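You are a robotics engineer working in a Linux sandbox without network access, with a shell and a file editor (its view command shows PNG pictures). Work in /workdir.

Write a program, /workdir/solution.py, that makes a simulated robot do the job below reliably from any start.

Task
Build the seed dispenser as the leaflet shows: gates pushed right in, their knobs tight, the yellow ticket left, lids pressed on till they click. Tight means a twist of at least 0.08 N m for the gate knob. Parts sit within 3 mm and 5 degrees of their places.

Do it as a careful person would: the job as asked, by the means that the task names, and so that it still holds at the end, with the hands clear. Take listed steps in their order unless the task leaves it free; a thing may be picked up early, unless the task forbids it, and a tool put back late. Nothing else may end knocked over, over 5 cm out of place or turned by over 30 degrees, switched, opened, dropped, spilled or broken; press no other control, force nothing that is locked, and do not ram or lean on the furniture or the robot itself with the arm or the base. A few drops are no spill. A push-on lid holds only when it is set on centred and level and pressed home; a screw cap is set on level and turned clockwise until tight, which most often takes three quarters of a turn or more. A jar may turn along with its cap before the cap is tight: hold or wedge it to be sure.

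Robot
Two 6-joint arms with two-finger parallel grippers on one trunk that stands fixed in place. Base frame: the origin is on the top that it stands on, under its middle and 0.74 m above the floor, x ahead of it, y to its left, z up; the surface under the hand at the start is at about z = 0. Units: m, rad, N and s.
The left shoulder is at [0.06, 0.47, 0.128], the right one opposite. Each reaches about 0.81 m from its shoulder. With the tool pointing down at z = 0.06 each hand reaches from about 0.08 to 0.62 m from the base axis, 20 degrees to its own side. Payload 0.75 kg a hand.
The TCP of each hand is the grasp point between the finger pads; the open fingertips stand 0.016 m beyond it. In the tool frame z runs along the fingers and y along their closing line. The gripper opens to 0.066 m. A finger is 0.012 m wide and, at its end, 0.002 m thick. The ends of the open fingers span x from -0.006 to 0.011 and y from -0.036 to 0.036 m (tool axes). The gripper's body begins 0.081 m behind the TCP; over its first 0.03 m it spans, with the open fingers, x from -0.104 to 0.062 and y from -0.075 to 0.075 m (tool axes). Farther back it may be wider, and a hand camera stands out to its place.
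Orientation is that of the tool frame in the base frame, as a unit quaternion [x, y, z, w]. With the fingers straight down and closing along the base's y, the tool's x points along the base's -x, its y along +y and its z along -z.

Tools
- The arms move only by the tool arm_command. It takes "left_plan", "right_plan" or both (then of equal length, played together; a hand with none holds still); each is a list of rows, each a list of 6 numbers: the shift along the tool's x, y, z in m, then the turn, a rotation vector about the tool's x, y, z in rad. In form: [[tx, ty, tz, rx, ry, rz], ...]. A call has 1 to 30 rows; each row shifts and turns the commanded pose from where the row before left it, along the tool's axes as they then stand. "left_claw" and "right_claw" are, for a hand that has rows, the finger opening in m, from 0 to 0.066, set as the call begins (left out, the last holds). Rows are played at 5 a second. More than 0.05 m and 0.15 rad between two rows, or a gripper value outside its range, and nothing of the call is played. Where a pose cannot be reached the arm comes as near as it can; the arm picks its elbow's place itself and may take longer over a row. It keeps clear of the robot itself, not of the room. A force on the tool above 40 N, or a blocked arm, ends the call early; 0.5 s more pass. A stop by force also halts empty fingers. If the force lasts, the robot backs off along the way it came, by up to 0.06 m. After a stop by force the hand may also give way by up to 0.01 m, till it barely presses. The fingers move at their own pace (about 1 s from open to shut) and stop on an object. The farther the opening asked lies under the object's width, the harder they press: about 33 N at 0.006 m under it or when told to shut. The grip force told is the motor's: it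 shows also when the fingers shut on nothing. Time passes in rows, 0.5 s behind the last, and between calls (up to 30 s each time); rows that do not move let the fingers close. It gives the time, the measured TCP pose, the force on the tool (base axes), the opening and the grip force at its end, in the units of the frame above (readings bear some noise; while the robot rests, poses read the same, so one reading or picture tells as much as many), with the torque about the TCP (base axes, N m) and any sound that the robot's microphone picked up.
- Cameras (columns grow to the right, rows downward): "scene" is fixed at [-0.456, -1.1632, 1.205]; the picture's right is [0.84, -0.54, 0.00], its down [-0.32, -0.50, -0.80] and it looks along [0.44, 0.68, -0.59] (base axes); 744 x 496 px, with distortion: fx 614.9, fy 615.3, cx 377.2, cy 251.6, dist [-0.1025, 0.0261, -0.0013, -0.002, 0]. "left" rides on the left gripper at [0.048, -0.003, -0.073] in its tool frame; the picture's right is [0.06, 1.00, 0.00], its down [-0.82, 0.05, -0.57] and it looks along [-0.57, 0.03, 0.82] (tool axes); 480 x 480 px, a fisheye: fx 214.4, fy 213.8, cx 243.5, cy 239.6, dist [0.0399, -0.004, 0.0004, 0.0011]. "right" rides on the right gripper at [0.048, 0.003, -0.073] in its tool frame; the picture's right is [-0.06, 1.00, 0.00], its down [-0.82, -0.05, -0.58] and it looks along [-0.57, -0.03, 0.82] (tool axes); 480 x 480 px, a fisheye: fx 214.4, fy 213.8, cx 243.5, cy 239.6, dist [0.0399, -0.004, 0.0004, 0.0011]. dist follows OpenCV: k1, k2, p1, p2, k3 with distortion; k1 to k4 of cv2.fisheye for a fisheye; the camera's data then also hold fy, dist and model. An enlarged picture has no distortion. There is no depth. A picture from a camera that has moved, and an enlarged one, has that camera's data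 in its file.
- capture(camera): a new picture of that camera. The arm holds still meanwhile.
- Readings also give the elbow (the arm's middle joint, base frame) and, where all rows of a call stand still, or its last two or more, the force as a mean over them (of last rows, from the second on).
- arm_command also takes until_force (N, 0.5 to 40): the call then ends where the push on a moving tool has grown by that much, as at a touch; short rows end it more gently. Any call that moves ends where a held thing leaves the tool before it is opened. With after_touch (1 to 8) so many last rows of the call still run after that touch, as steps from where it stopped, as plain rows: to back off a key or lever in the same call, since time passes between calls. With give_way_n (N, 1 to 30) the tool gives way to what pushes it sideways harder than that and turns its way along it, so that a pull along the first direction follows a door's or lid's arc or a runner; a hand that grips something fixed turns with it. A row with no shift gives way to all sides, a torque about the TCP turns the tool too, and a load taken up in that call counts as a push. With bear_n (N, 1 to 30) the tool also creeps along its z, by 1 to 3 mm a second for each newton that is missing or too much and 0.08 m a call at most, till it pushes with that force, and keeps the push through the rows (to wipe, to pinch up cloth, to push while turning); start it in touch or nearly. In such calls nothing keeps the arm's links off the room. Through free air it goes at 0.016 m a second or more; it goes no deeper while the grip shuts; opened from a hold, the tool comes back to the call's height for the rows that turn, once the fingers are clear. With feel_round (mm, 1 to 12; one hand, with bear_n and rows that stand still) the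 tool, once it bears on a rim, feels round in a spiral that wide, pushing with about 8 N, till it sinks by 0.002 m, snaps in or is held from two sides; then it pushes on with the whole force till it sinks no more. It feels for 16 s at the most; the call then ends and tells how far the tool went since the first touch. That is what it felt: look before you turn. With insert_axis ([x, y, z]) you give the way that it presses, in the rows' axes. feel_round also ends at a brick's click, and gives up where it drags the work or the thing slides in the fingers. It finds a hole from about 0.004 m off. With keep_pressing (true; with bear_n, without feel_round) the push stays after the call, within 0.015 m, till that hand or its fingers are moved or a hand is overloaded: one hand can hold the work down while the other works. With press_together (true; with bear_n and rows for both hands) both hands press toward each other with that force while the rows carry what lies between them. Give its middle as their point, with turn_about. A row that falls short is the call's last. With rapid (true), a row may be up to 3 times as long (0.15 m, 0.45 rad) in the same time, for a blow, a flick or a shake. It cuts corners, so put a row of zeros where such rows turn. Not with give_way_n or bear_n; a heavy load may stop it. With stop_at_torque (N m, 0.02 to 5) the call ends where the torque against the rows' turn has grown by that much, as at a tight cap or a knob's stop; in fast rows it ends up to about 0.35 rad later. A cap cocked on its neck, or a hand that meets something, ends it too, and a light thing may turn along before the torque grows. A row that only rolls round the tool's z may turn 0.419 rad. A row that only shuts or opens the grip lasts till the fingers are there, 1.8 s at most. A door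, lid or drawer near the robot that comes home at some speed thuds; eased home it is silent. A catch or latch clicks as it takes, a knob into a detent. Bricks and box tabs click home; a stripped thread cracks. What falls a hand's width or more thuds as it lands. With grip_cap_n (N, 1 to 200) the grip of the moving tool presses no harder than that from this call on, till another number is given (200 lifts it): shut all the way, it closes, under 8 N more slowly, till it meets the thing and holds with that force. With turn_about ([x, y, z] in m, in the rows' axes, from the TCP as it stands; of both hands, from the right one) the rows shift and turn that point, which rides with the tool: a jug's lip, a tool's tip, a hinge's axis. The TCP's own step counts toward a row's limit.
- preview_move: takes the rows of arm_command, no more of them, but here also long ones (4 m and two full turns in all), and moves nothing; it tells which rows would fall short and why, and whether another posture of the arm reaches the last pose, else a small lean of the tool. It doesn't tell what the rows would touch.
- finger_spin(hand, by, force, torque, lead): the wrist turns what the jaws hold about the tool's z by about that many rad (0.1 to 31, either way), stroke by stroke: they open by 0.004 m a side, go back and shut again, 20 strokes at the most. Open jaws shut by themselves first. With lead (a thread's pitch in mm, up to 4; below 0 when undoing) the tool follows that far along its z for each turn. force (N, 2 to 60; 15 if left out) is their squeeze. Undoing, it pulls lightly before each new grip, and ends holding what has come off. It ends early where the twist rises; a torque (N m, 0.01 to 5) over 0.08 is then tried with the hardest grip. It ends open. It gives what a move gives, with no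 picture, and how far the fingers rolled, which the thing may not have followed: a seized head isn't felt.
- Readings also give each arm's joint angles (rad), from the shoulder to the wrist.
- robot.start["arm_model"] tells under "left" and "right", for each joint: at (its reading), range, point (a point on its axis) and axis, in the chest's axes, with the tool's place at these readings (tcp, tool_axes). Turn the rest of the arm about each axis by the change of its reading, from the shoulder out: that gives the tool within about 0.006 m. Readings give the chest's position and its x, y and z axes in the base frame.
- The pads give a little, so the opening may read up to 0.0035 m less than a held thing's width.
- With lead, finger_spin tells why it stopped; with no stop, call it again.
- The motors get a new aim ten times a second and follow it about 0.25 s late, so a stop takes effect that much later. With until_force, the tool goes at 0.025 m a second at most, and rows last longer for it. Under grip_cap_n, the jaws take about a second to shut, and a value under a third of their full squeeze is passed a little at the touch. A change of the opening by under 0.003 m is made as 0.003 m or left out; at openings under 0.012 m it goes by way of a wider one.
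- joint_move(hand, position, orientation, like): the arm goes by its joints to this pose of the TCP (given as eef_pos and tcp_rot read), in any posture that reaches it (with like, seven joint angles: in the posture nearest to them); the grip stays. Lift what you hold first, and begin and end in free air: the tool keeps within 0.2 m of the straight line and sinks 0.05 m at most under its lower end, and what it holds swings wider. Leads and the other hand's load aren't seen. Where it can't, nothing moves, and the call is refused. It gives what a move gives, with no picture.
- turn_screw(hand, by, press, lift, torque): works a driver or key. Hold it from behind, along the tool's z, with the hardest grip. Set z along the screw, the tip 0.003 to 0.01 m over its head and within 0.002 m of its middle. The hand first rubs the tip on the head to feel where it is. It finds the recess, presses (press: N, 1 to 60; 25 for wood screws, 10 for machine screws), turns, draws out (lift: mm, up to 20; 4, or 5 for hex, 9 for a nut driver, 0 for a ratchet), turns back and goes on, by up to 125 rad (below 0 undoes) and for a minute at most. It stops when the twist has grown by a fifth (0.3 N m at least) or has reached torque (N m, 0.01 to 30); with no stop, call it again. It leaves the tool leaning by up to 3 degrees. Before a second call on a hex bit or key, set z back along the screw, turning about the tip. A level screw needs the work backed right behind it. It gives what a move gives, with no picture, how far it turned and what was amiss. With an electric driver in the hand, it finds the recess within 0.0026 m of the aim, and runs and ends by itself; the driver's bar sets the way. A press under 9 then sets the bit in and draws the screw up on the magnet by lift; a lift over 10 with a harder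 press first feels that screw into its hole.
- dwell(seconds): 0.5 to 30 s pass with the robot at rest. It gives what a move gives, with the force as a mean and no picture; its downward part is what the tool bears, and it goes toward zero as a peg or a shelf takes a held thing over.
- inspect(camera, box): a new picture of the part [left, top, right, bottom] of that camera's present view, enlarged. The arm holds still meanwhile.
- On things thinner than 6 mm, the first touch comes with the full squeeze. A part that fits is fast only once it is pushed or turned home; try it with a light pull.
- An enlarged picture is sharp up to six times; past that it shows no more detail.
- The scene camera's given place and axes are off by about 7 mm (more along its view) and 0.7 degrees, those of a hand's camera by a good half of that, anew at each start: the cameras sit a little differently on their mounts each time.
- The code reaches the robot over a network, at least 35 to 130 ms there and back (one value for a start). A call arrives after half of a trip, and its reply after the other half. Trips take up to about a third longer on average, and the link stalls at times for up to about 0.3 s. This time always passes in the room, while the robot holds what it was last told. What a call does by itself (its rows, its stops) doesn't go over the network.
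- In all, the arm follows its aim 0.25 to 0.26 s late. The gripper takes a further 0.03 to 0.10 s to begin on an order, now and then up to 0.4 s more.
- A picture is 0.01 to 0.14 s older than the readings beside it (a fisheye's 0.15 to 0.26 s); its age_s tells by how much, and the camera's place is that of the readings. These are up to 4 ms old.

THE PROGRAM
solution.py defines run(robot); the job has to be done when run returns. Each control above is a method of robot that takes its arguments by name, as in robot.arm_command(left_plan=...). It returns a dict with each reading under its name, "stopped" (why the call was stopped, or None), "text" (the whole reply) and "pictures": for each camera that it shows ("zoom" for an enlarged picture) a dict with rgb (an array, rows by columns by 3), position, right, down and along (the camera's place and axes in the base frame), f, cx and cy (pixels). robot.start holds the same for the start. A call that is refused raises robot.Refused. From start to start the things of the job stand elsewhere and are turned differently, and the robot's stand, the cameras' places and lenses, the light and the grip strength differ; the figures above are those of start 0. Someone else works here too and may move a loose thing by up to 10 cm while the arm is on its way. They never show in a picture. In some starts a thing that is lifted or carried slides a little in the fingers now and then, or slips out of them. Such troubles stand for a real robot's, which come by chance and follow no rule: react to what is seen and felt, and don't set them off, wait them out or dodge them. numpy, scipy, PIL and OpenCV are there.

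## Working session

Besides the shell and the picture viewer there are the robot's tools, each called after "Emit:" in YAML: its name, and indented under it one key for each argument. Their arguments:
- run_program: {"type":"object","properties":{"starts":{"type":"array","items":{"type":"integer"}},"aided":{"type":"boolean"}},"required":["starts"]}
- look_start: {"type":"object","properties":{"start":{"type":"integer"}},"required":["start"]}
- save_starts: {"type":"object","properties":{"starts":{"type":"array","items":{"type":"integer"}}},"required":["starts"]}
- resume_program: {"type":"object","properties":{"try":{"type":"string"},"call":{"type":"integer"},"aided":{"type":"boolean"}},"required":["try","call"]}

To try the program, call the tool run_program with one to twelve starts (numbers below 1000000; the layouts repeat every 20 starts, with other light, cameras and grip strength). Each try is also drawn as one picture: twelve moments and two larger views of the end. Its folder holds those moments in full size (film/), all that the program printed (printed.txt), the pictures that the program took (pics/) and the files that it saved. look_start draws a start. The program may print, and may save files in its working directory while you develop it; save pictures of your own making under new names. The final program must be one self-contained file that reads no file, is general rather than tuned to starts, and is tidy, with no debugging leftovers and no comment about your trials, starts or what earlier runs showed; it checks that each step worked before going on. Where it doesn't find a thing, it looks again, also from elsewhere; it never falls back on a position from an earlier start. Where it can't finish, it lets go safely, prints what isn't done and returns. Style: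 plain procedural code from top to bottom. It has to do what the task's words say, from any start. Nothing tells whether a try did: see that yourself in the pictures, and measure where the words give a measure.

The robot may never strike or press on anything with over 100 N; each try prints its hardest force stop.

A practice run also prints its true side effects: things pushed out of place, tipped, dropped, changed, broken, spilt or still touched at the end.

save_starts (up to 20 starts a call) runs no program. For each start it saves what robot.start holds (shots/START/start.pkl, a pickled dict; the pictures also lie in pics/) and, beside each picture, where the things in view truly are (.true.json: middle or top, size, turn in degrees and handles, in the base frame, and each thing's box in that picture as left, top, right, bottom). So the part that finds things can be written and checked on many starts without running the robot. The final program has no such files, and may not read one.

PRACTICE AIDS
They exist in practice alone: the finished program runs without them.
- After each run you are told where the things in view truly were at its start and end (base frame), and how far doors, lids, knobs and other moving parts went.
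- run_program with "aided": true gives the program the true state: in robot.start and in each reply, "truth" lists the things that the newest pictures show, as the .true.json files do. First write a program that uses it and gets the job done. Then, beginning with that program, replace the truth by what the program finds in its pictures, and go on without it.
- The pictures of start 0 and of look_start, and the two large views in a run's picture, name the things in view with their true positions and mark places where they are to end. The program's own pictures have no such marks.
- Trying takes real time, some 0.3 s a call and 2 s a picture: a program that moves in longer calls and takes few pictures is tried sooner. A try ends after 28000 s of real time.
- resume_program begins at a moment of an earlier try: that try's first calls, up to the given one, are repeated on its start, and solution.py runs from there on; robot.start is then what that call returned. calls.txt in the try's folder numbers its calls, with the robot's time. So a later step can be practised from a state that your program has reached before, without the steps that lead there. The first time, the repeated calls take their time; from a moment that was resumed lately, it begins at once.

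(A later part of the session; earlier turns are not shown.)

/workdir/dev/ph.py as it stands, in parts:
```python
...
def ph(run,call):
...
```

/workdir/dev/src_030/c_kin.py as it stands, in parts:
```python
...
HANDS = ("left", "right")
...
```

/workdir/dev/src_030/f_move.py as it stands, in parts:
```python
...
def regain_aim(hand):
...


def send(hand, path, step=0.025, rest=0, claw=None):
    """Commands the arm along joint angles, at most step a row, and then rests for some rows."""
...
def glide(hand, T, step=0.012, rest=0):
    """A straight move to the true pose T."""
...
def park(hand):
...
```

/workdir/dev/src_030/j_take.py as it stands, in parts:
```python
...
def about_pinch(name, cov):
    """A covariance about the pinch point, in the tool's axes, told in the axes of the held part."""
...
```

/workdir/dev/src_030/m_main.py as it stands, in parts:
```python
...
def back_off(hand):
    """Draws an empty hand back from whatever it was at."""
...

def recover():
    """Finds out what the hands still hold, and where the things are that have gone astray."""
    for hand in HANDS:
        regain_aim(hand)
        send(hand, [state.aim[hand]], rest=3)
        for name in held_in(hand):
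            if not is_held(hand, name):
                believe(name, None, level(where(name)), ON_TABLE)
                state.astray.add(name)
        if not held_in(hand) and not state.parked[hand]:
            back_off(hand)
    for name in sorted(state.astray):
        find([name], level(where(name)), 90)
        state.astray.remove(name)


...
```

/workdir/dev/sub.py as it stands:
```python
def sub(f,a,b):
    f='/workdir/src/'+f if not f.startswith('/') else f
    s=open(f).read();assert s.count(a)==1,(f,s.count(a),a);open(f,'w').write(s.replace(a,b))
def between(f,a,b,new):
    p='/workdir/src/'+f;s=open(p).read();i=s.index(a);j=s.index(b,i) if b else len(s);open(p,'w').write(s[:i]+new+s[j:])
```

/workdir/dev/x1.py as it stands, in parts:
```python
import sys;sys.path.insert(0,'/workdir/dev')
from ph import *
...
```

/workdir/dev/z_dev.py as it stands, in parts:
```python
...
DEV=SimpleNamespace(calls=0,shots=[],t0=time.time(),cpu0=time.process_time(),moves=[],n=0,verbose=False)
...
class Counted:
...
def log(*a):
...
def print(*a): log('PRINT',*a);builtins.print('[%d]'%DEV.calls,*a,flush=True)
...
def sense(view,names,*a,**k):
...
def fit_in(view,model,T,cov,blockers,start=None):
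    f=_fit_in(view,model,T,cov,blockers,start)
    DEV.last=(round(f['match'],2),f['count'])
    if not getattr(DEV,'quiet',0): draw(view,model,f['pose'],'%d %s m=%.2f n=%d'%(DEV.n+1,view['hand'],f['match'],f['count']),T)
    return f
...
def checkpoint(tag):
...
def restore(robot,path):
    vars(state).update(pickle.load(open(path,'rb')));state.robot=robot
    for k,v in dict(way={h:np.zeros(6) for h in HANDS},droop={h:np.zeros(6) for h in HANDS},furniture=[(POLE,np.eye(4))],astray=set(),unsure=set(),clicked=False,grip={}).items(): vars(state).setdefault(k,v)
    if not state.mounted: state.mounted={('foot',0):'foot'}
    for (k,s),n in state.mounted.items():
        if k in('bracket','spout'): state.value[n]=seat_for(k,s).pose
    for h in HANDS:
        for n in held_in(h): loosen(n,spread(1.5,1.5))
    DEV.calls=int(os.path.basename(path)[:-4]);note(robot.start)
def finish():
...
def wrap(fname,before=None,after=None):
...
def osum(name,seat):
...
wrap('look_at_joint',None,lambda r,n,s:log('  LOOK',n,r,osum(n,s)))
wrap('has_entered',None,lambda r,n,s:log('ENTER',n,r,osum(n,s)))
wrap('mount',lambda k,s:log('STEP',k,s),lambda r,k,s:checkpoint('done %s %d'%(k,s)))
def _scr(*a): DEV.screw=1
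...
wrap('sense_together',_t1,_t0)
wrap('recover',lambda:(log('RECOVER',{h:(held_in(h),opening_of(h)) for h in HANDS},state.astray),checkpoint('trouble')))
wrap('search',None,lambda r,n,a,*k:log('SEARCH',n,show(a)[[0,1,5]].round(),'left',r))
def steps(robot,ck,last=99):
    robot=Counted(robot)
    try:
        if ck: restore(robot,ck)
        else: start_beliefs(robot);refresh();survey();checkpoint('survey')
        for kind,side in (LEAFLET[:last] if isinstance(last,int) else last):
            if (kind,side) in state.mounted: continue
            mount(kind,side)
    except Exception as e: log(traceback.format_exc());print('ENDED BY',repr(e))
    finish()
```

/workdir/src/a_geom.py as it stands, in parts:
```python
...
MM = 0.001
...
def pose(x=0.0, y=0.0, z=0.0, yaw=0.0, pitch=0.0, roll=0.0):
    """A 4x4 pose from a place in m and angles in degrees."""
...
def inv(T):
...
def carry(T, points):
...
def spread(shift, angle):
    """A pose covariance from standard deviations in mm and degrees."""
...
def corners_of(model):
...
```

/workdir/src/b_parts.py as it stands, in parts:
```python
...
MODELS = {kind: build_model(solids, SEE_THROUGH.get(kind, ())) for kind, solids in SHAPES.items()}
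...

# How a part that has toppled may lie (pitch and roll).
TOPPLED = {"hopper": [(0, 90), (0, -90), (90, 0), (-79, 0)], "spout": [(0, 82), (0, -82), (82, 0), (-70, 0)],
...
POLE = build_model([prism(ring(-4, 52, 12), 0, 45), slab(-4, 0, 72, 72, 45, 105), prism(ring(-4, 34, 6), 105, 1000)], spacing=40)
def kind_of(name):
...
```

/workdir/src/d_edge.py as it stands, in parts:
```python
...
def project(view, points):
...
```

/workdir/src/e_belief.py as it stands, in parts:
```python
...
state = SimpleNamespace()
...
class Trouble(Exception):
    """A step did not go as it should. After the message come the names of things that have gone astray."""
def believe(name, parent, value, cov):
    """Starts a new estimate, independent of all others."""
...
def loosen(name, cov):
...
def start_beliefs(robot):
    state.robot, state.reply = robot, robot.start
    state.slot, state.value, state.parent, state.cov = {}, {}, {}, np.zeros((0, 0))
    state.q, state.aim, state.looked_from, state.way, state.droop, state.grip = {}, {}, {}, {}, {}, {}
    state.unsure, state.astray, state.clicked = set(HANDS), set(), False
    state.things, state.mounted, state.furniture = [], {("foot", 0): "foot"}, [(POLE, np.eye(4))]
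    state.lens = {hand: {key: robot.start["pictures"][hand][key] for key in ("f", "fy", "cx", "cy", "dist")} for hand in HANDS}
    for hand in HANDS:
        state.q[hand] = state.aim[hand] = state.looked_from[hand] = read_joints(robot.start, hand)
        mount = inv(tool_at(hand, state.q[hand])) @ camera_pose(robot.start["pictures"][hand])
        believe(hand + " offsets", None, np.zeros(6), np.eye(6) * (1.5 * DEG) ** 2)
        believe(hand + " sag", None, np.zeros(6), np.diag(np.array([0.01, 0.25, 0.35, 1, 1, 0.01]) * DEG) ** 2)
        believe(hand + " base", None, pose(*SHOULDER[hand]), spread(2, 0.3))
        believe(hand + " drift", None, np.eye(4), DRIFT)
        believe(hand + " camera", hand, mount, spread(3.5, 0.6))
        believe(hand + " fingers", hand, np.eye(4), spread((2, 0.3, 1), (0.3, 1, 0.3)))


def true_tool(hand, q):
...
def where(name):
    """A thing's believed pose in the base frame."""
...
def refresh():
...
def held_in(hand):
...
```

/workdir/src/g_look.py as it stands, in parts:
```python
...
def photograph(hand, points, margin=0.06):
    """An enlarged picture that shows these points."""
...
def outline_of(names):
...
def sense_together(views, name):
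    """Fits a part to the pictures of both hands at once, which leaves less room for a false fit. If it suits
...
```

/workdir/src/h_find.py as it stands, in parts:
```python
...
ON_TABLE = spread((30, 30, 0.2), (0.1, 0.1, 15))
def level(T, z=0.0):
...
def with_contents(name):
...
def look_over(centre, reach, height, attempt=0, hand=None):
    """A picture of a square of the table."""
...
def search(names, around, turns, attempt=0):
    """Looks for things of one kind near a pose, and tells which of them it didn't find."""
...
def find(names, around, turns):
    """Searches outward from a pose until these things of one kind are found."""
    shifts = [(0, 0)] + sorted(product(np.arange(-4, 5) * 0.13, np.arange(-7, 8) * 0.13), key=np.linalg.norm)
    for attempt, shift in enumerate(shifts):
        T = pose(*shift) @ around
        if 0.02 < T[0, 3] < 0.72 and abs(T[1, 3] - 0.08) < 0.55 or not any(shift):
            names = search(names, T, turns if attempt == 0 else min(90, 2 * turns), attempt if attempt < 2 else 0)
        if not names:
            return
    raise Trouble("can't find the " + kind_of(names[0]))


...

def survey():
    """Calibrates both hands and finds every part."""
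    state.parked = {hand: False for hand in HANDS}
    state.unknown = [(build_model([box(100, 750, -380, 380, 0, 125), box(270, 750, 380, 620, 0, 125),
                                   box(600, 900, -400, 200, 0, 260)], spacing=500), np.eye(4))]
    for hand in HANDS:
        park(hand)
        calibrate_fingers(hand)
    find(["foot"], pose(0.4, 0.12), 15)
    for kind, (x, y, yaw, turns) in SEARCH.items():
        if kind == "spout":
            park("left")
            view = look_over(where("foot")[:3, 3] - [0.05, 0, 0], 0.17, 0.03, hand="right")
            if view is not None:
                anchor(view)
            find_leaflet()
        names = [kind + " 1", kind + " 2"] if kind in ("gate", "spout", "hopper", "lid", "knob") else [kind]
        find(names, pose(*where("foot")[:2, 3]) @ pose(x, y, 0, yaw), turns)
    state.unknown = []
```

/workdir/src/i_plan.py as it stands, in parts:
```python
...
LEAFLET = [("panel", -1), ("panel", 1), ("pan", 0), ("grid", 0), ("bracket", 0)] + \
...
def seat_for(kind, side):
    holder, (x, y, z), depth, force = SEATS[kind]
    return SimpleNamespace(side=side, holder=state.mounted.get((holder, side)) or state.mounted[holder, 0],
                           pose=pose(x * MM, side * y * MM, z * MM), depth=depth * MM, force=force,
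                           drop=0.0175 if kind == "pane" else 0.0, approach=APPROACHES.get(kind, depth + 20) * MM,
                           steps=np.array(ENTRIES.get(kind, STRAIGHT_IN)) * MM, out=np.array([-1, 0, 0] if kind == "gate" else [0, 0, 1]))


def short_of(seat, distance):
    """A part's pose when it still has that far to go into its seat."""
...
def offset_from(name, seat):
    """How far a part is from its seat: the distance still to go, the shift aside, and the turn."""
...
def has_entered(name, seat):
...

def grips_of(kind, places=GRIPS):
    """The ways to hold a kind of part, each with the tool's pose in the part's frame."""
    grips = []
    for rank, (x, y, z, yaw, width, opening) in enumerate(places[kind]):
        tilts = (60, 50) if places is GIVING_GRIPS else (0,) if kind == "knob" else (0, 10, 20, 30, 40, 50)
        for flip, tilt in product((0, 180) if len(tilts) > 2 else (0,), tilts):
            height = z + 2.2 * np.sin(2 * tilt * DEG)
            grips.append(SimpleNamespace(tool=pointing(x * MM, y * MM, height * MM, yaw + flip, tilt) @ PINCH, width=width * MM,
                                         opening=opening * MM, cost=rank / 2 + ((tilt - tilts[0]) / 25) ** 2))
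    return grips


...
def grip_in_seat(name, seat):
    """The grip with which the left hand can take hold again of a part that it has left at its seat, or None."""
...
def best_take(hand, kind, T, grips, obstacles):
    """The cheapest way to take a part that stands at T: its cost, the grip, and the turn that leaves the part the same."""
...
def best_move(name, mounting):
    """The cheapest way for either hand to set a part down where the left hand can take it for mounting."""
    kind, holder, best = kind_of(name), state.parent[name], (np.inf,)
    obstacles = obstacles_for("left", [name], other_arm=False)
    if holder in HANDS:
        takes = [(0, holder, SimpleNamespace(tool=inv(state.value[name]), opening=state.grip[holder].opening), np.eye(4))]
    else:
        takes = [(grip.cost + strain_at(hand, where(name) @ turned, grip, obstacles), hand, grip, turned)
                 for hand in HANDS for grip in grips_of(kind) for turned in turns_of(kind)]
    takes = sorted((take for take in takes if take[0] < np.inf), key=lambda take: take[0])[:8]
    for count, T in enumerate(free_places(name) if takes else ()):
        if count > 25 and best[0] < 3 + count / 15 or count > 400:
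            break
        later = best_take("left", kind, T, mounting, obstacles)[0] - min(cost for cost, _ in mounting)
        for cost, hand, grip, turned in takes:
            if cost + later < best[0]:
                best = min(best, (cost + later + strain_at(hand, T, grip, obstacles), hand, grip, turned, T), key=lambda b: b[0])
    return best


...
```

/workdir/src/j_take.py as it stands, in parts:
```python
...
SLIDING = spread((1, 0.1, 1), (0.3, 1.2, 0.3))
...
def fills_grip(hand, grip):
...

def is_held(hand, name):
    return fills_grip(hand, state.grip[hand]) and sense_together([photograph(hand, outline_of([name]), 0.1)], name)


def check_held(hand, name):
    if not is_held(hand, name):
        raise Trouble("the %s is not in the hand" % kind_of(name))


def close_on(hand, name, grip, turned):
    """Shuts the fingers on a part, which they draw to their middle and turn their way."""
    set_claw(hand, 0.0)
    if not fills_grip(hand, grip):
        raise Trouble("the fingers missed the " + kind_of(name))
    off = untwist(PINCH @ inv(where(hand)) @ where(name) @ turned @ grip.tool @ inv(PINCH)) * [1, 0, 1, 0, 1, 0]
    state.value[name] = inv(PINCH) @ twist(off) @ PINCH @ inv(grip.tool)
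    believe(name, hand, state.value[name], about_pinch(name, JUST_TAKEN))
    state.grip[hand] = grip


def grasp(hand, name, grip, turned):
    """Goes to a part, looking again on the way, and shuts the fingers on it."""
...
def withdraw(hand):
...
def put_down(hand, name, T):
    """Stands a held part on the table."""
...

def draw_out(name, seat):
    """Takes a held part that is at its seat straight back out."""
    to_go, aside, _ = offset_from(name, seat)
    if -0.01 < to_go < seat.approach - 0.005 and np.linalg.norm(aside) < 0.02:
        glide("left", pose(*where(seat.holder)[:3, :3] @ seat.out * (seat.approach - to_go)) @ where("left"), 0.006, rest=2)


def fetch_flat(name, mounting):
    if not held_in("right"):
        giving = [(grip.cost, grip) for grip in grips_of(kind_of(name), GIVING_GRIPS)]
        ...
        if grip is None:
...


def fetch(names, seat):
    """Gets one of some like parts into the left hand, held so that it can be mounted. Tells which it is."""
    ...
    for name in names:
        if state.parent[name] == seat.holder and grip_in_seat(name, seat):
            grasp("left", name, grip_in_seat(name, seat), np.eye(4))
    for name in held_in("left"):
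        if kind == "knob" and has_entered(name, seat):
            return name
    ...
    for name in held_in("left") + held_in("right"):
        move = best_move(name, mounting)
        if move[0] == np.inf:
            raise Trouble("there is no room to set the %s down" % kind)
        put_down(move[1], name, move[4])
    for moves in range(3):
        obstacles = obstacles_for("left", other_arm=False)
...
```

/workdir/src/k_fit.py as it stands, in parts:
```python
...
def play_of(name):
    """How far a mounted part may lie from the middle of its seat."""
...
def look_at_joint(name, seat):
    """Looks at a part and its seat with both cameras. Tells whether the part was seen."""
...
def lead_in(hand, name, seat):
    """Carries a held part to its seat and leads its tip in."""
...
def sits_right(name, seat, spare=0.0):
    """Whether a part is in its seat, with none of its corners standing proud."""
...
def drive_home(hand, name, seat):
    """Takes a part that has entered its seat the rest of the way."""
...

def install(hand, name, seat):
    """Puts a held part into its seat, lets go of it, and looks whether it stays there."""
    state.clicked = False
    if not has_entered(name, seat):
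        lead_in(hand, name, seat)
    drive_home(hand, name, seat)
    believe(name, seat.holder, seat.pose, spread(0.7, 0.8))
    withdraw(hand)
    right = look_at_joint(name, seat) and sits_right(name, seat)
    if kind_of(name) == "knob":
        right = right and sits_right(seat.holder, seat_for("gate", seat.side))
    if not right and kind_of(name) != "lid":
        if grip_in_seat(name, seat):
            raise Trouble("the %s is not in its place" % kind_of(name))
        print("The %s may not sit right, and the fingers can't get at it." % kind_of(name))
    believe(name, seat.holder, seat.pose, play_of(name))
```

```bash
cd /workdir; cat > /tmp/w/e4.py <<'E'
import sys;sys.path.insert(0,'/workdir/dev')
from sub import *
sub('i_plan.py','''def grips_of(kind''','''def is_near(name, seat):
    to_go, aside, _ = offset_from(name, seat)
    return -0.01 < to_go < seat.approach - 0.005 and np.linalg.norm(aside) < 0.02


def grips_of(kind''')
sub('i_plan.py','return SimpleNamespace(side=side, holder','return SimpleNamespace(kind=kind, side=side, holder')
sub('i_plan.py','''        later = best_take("left", kind, T, mounting, obstacles)[0] - min(cost for cost, _ in mounting)
''','''        later = best_take("left", kind, T, mounting, obstacles)[0] - min(cost for cost, _ in mounting) if mounting else 0
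''')
between('j_take.py','def draw_out','def fetch_flat','''def set_aside(name, mounting=()):
    move = best_move(name, mounting)
    if move[0] == np.inf:
        raise Trouble("there is no room to set the %s down" % kind_of(name))
    put_down(move[1], name, move[4])


def take_back(name, seat):
    """Takes hold again of a part that doesn't sit right in its seat."""
    grip = grip_in_seat(name, seat)
    if grip is None:
        state.mounted[seat.kind, seat.side] = name
        state.doubts.append(name)
        raise Trouble("the fingers can't get at the " + seat.kind)
    grasp("left", name, grip, np.eye(4))


def draw_out(name, seat):
    """Takes a held part that is at its seat straight back out."""
    if is_near(name, seat):
        way = where(seat.holder)[:3, :3] @ seat.out * (seat.approach - offset_from(name, seat)[0])
        glide("left", pose(*way) @ where("left"), 0.006, rest=2)


''')
sub('j_take.py','''        if state.parent[name] == seat.holder and grip_in_seat(name, seat):
            grasp("left", name, grip_in_seat(name, seat), np.eye(4))
''','''        if state.parent[name] == seat.holder:
            take_back(name, seat)
''')
sub('j_take.py','if kind == "knob" and has_entered(name, seat):','if has_entered(name, seat) and (kind == "knob" or state.clicked):')
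sub('j_take.py','''        move = best_move(name, mounting)
        if move[0] == np.inf:
            raise Trouble("there is no room to set the %s down" % kind)
        put_down(move[1], name, move[4])
''','''        set_aside(name, mounting)
''')
between('j_take.py','def is_held','def close_on','''def check_held(hand, name):
    if not fills_grip(hand, state.grip[hand]) or not sense_together([photograph(hand, outline_of([name]), 0.1)], name):
        raise Trouble("the %s doesn't show in the hand" % kind_of(name))


''')
between('k_fit.py','def install',None,'''def install(hand, name, seat):
    """Puts a held part into its seat, lets go of it, and looks whether it stays there."""
    if not has_entered(name, seat):
        lead_in(hand, name, seat)
    drive_home(hand, name, seat)
    believe(name, seat.holder, seat.pose, spread(0.7, 0.8))
    state.mounted[seat.kind, seat.side] = name
    withdraw(hand)
    right = look_at_joint(name, seat) and sits_right(name, seat)
    if seat.kind == "knob":
        right = right and sits_right(seat.holder, seat_for("gate", seat.side))
    if not right and seat.kind != "lid":
        del state.mounted[seat.kind, seat.side]
        raise Trouble("the %s is not in its place" % seat.kind)
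    believe(name, seat.holder, seat.pose, play_of(name))


''')
sub('k_fit.py','raise Trouble("the %s is not in the hand" % kind_of(name))','raise Trouble("the %s doesn\'t show in the hand" % kind_of(name))')
between('m_main.py','def recover',None,'''def recover(seat=None):
    """Finds out what the hands still hold, and where the things are that have gone astray."""
    for hand in HANDS:
        regain_aim(hand)
        send(hand, [state.aim[hand]], rest=3)
        for name in held_in(hand):
            if fills_grip(hand, state.grip[hand]):
                loosen(name, about_pinch(name, SLIDING))
            elif seat and is_near(name, seat):
                believe(name, seat.holder, seat.pose, spread(2, 2))
            else:
                believe(name, None, level(where(name)), ON_TABLE)
                state.astray.add(name)
        if not held_in(hand) and not state.parked[hand]:
            back_off(hand)
    for name in sorted(state.astray):
        find([name], level(where(name)), 90)
        state.astray.remove(name)


def mount(seat):
    """One step of the leaflet."""
    if (seat.kind, seat.side) not in state.mounted:
        names = [name for name in state.things if kind_of(name) == seat.kind and name not in state.mounted.values()]
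        if seat.kind == "ticket":
            names = [YELLOW_TICKET if seat.side > 0 else BLUE_TICKET]
        install("left", fetch(names, seat), seat)


def persist(step, *seat):
    """Does a step, and tries it again after each trouble. Tells whether it got done."""
    state.clicked = False
    for attempt in range(7):
        try:
            if attempt:
                recover(*seat)
            step(*seat)
            return True
        except (Trouble, state.robot.Refused, np.linalg.LinAlgError) as trouble:
            print("Trouble: %s." % trouble.args[0])
            state.astray.update(trouble.args[1:] if isinstance(trouble, Trouble) else ())
    return False


def leave(seat=None):
    """Sets down what the hands still hold and takes them clear."""
    for name in held_in("left") + held_in("right"):
        if seat:
            draw_out(name, seat)
        set_aside(name)
    for hand in HANDS:
        park(hand)


def run(robot):
    start_beliefs(robot)
    seat = None
    if persist(survey):
        for kind, side in LEAFLET:
            seat = seat_for(kind, side)
            if not persist(mount, seat):
                break
    state.astray.clear()
    persist(leave, seat)
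    for kind, side in LEAFLET:
        part = {1: "left ", -1: "right ", 0: ""}[side] + kind
        if (kind, side) not in state.mounted:
            print("Not done: the %s." % part)
        elif state.mounted[kind, side] in state.doubts:
            print("The %s may not sit right." % part)
    print("%d of %d parts are mounted." % (len(state.mounted) - 1, len(LEAFLET)))
''')
sub('e_belief.py','''    state.unsure, state.astray, state.clicked = set(HANDS), set(), False
''','''    state.unsure, state.astray, state.doubts, state.clicked = set(HANDS), set(), [], False
    state.parked = {hand: False for hand in HANDS}
''')
sub('e_belief.py','''spread((2, 0.3, 1), (0.3, 1, 0.3)))
''','''spread((2, 0.3, 1), (0.3, 1, 0.3)))
    refresh()
''')
sub('h_find.py','''    state.parked = {hand: False for hand in HANDS}
''','')
sub('h_find.py','''    find(["foot"], pose(0.4, 0.12), 15)
''','''    if "foot" not in state.things:
        find(["foot"], pose(0.4, 0.12), 15)
''')
sub('h_find.py','''        if kind == "spout":
''','''        if kind == "spout" and len(state.furniture) < 2:
''')
sub('h_find.py','''        find(names, pose(*where("foot")[:2, 3]) @ pose(x, y, 0, yaw), turns)
''','''        find([name for name in names if name not in state.things], pose(*where("foot")[:2, 3]) @ pose(x, y, 0, yaw), turns)
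''')
sub('h_find.py','''        if 0.02 < T[0, 3] < 0.72 and abs(T[1, 3] - 0.08) < 0.55 or not any(shift):
            names = search(names, T, turns if attempt == 0 else min(90, 2 * turns), attempt if attempt < 2 else 0)
        if not names:
            return
    raise Trouble("can't find the " + kind_of(names[0]))
''','''        if names and (0.02 < T[0, 3] < 0.72 and abs(T[1, 3] - 0.08) < 0.55 or not any(shift)):
            names = search(names, T, turns if attempt == 0 else min(90, 2 * turns), attempt if attempt < 2 else 0)
    if names:
        raise Trouble("can't find the " + kind_of(names[0]))
''')
sub('b_parts.py','''# How a part that has toppled''','''YELLOW_TICKET, BLUE_TICKET = "ticket 1", "ticket 2"

# How a part that has toppled''')
E
python /tmp/w/e4.py; grep -n "colou\?r\|rgb" src/*.py | head
```

```text
src/d_edge.py:10:    view["tone"] = cv2.GaussianBlur(np.log(picture["rgb"].astype(np.float32) + 40), (0, 0), 0.7)
src/d_edge.py:22:    size = view["rgb"].shape[1::-1]
src/d_edge.py:190:    wide = dict(view, f=1.0, cx=50.0, cy=50.0, rgb=np.empty((100, 100, 0)))
```

```bash
cd /workdir; cat > /tmp/w/e5.py <<'E'
import sys;sys.path.insert(0,'/workdir/dev')
from sub import *
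sub('b_parts.py','''YELLOW_TICKET, BLUE_TICKET = "ticket 1", "ticket 2"

''','')
sub('m_main.py','''            names = [YELLOW_TICKET if seat.side > 0 else BLUE_TICKET]''','''            names = [state.tickets[seat.side]]''')
sub('h_find.py','''def survey():''','''def sort_tickets():
    """Tells the tickets apart by their colour: the yellow one goes to the left."""
    def yellowness(name):
        face = np.array([(0, y, z) for y in range(-16, 17, 4) for z in (30, 35, 40)]) * MM
        pixels = project(view, carry(inv(where(view["hand"] + " camera")) @ where(name), face))
        columns, rows = np.rint(pixels).astype(int).clip(0, 479).T
        return np.median(view["tone"][rows, columns] @ [1, 0, -1])

    view = look_over(where("rack")[:3, 3], 0.08, 0.06, 1)
    if view is None or not sense(view, with_contents("rack")):
        raise Trouble("the tickets don't show", "rack")
    state.tickets = dict(zip((-1, 1), sorted(("ticket 1", "ticket 2"), key=yellowness)))


def survey():''')
sub('h_find.py','''    state.unknown = []
''','''    state.unknown = []
    sort_tickets()
''')
f='/workdir/dev/z_dev.py'
sub(f,'''wrap('mount',lambda k,s:log('STEP',k,s),lambda r,k,s:checkpoint('done %s %d'%(k,s)))''','''wrap('mount',lambda s:log('STEP',s.kind,s.side),lambda r,s:checkpoint('done %s %d'%(s.kind,s.side)))
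wrap('survey',None,lambda r:(log('TICKETS',state.tickets),checkpoint('survey')))
wrap('sits_right',None,lambda r,n,s,*a:log('  SITS',n,r,a,'proud %.1f'%(1e3*((carry(inv(short_of(s,0))@where(n),corners_of(MODELS[kind_of(n)]))-corners_of(MODELS[kind_of(n)]))@s.out).max()),osum(n,s)))''')
sub(f,'''wrap('has_entered',None,lambda r,n,s:log('ENTER',n,r,osum(n,s)))''','''wrap('has_entered',None,lambda r,n,s:log('ENTER',n,r,osum(n,s)) if is_near(n,s) else 0)''')
sub(f,"wrap('recover',lambda:(","wrap('recover',lambda *a:(")
sub(f,"clicked=False,grip={})","clicked=False,grip={},doubts=[],tickets={1:'ticket 1',-1:'ticket 2'})")
sub(f,"    if not state.mounted: state.mounted","    state.furniture[0]=(POLE,np.eye(4))\n    if not state.mounted: state.mounted")
sub(f,"if not getattr(DEV,'quiet',0): draw","if not getattr(DEV,'quiet',0) and start is not T: draw")
between('../dev/z_dev.py','def steps',None,'''_run,_start_beliefs,_survey=run,start_beliefs,survey
def steps(robot,ck,last=99):
    robot=Counted(robot)
    globals()['LEAFLET']=LEAFLET[:last] if isinstance(last,int) else last
    if ck:
        globals()['start_beliefs']=lambda r:restore(r,ck)
        globals()['survey']=lambda:recover() if getattr(DEV,'rec',0) else None
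    try: _run(robot)
    except Exception as e: log(traceback.format_exc());print('ENDED BY',repr(e))
    finish()
''')
E
python /tmp/w/e5.py; dev/build.sh; cat > /tmp/w/t3.py <<'E'
import sys;sys.path.insert(0,'/workdir/dev')
from ph import *
import re,glob
for d in sorted(glob.glob('/workdir/runs/030_*')):
    run=d.split('/')[-1];c=[int(re.match(r'\[(\d+)',l).group(1)) for l in open(d+'/log.txt') if "SEARCH ['rack'] " in l and 'left []' in l][0]
    c2=min(int(f.split('/')[-1][:-4]) for f in glob.glob(d+'/ph/*') if int(f.split('/')[-1][:-4])>c)
    ph(run,c2);keep={k:S.state.value[k] for k in ('rack','ticket 1','ticket 2')};v=ph(run,c);S.state.value.update(keep);S.state.parent.update({'rack':None,'ticket 1':'rack','ticket 2':'rack'})
    out=[]
    for name in ('ticket 1','ticket 2'):
        face = np.array([(0, y, z) for y in range(-16, 17, 4) for z in (30, 35, 40)]) * S.MM
        px=S.project(v,S.carry(S.inv(S.where(v['hand']+' camera'))@S.where(name),face));a,b=np.rint(px).astype(int).clip(0,479).T
        out.append(round(float(np.median(v['tone'][b,a]@[1,0,-1])),2))
    print(run,out,v['rgb'].shape)
E
cd /tmp/w; python t3.py; cd /workdir; dev/go.sh - 0 99
```

```text
030_start0 [1.05, -0.23] (480, 480, 3)
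030_start10 [0.23, -0.16] (480, 480, 3)
030_start11 [1.04, -0.17] (480, 480, 3)
030_start12 [1.03, -0.1] (480, 480, 3)
030_start2 [0.94, -0.29] (480, 480, 3)
030_start3 [0.31, -0.45] (480, 480, 3)
030_start4 [1.03, -0.33] (480, 480, 3)
030_start5 [0.99, -0.44] (480, 480, 3)
030_start6 [0.49, -0.29] (480, 480, 3)
030_start7 [0.98, -0.43] (480, 480, 3)
030_start8 [1.11, -0.28] (480, 480, 3)
030_start9 [1.11, -0.11] (480, 480, 3)
```

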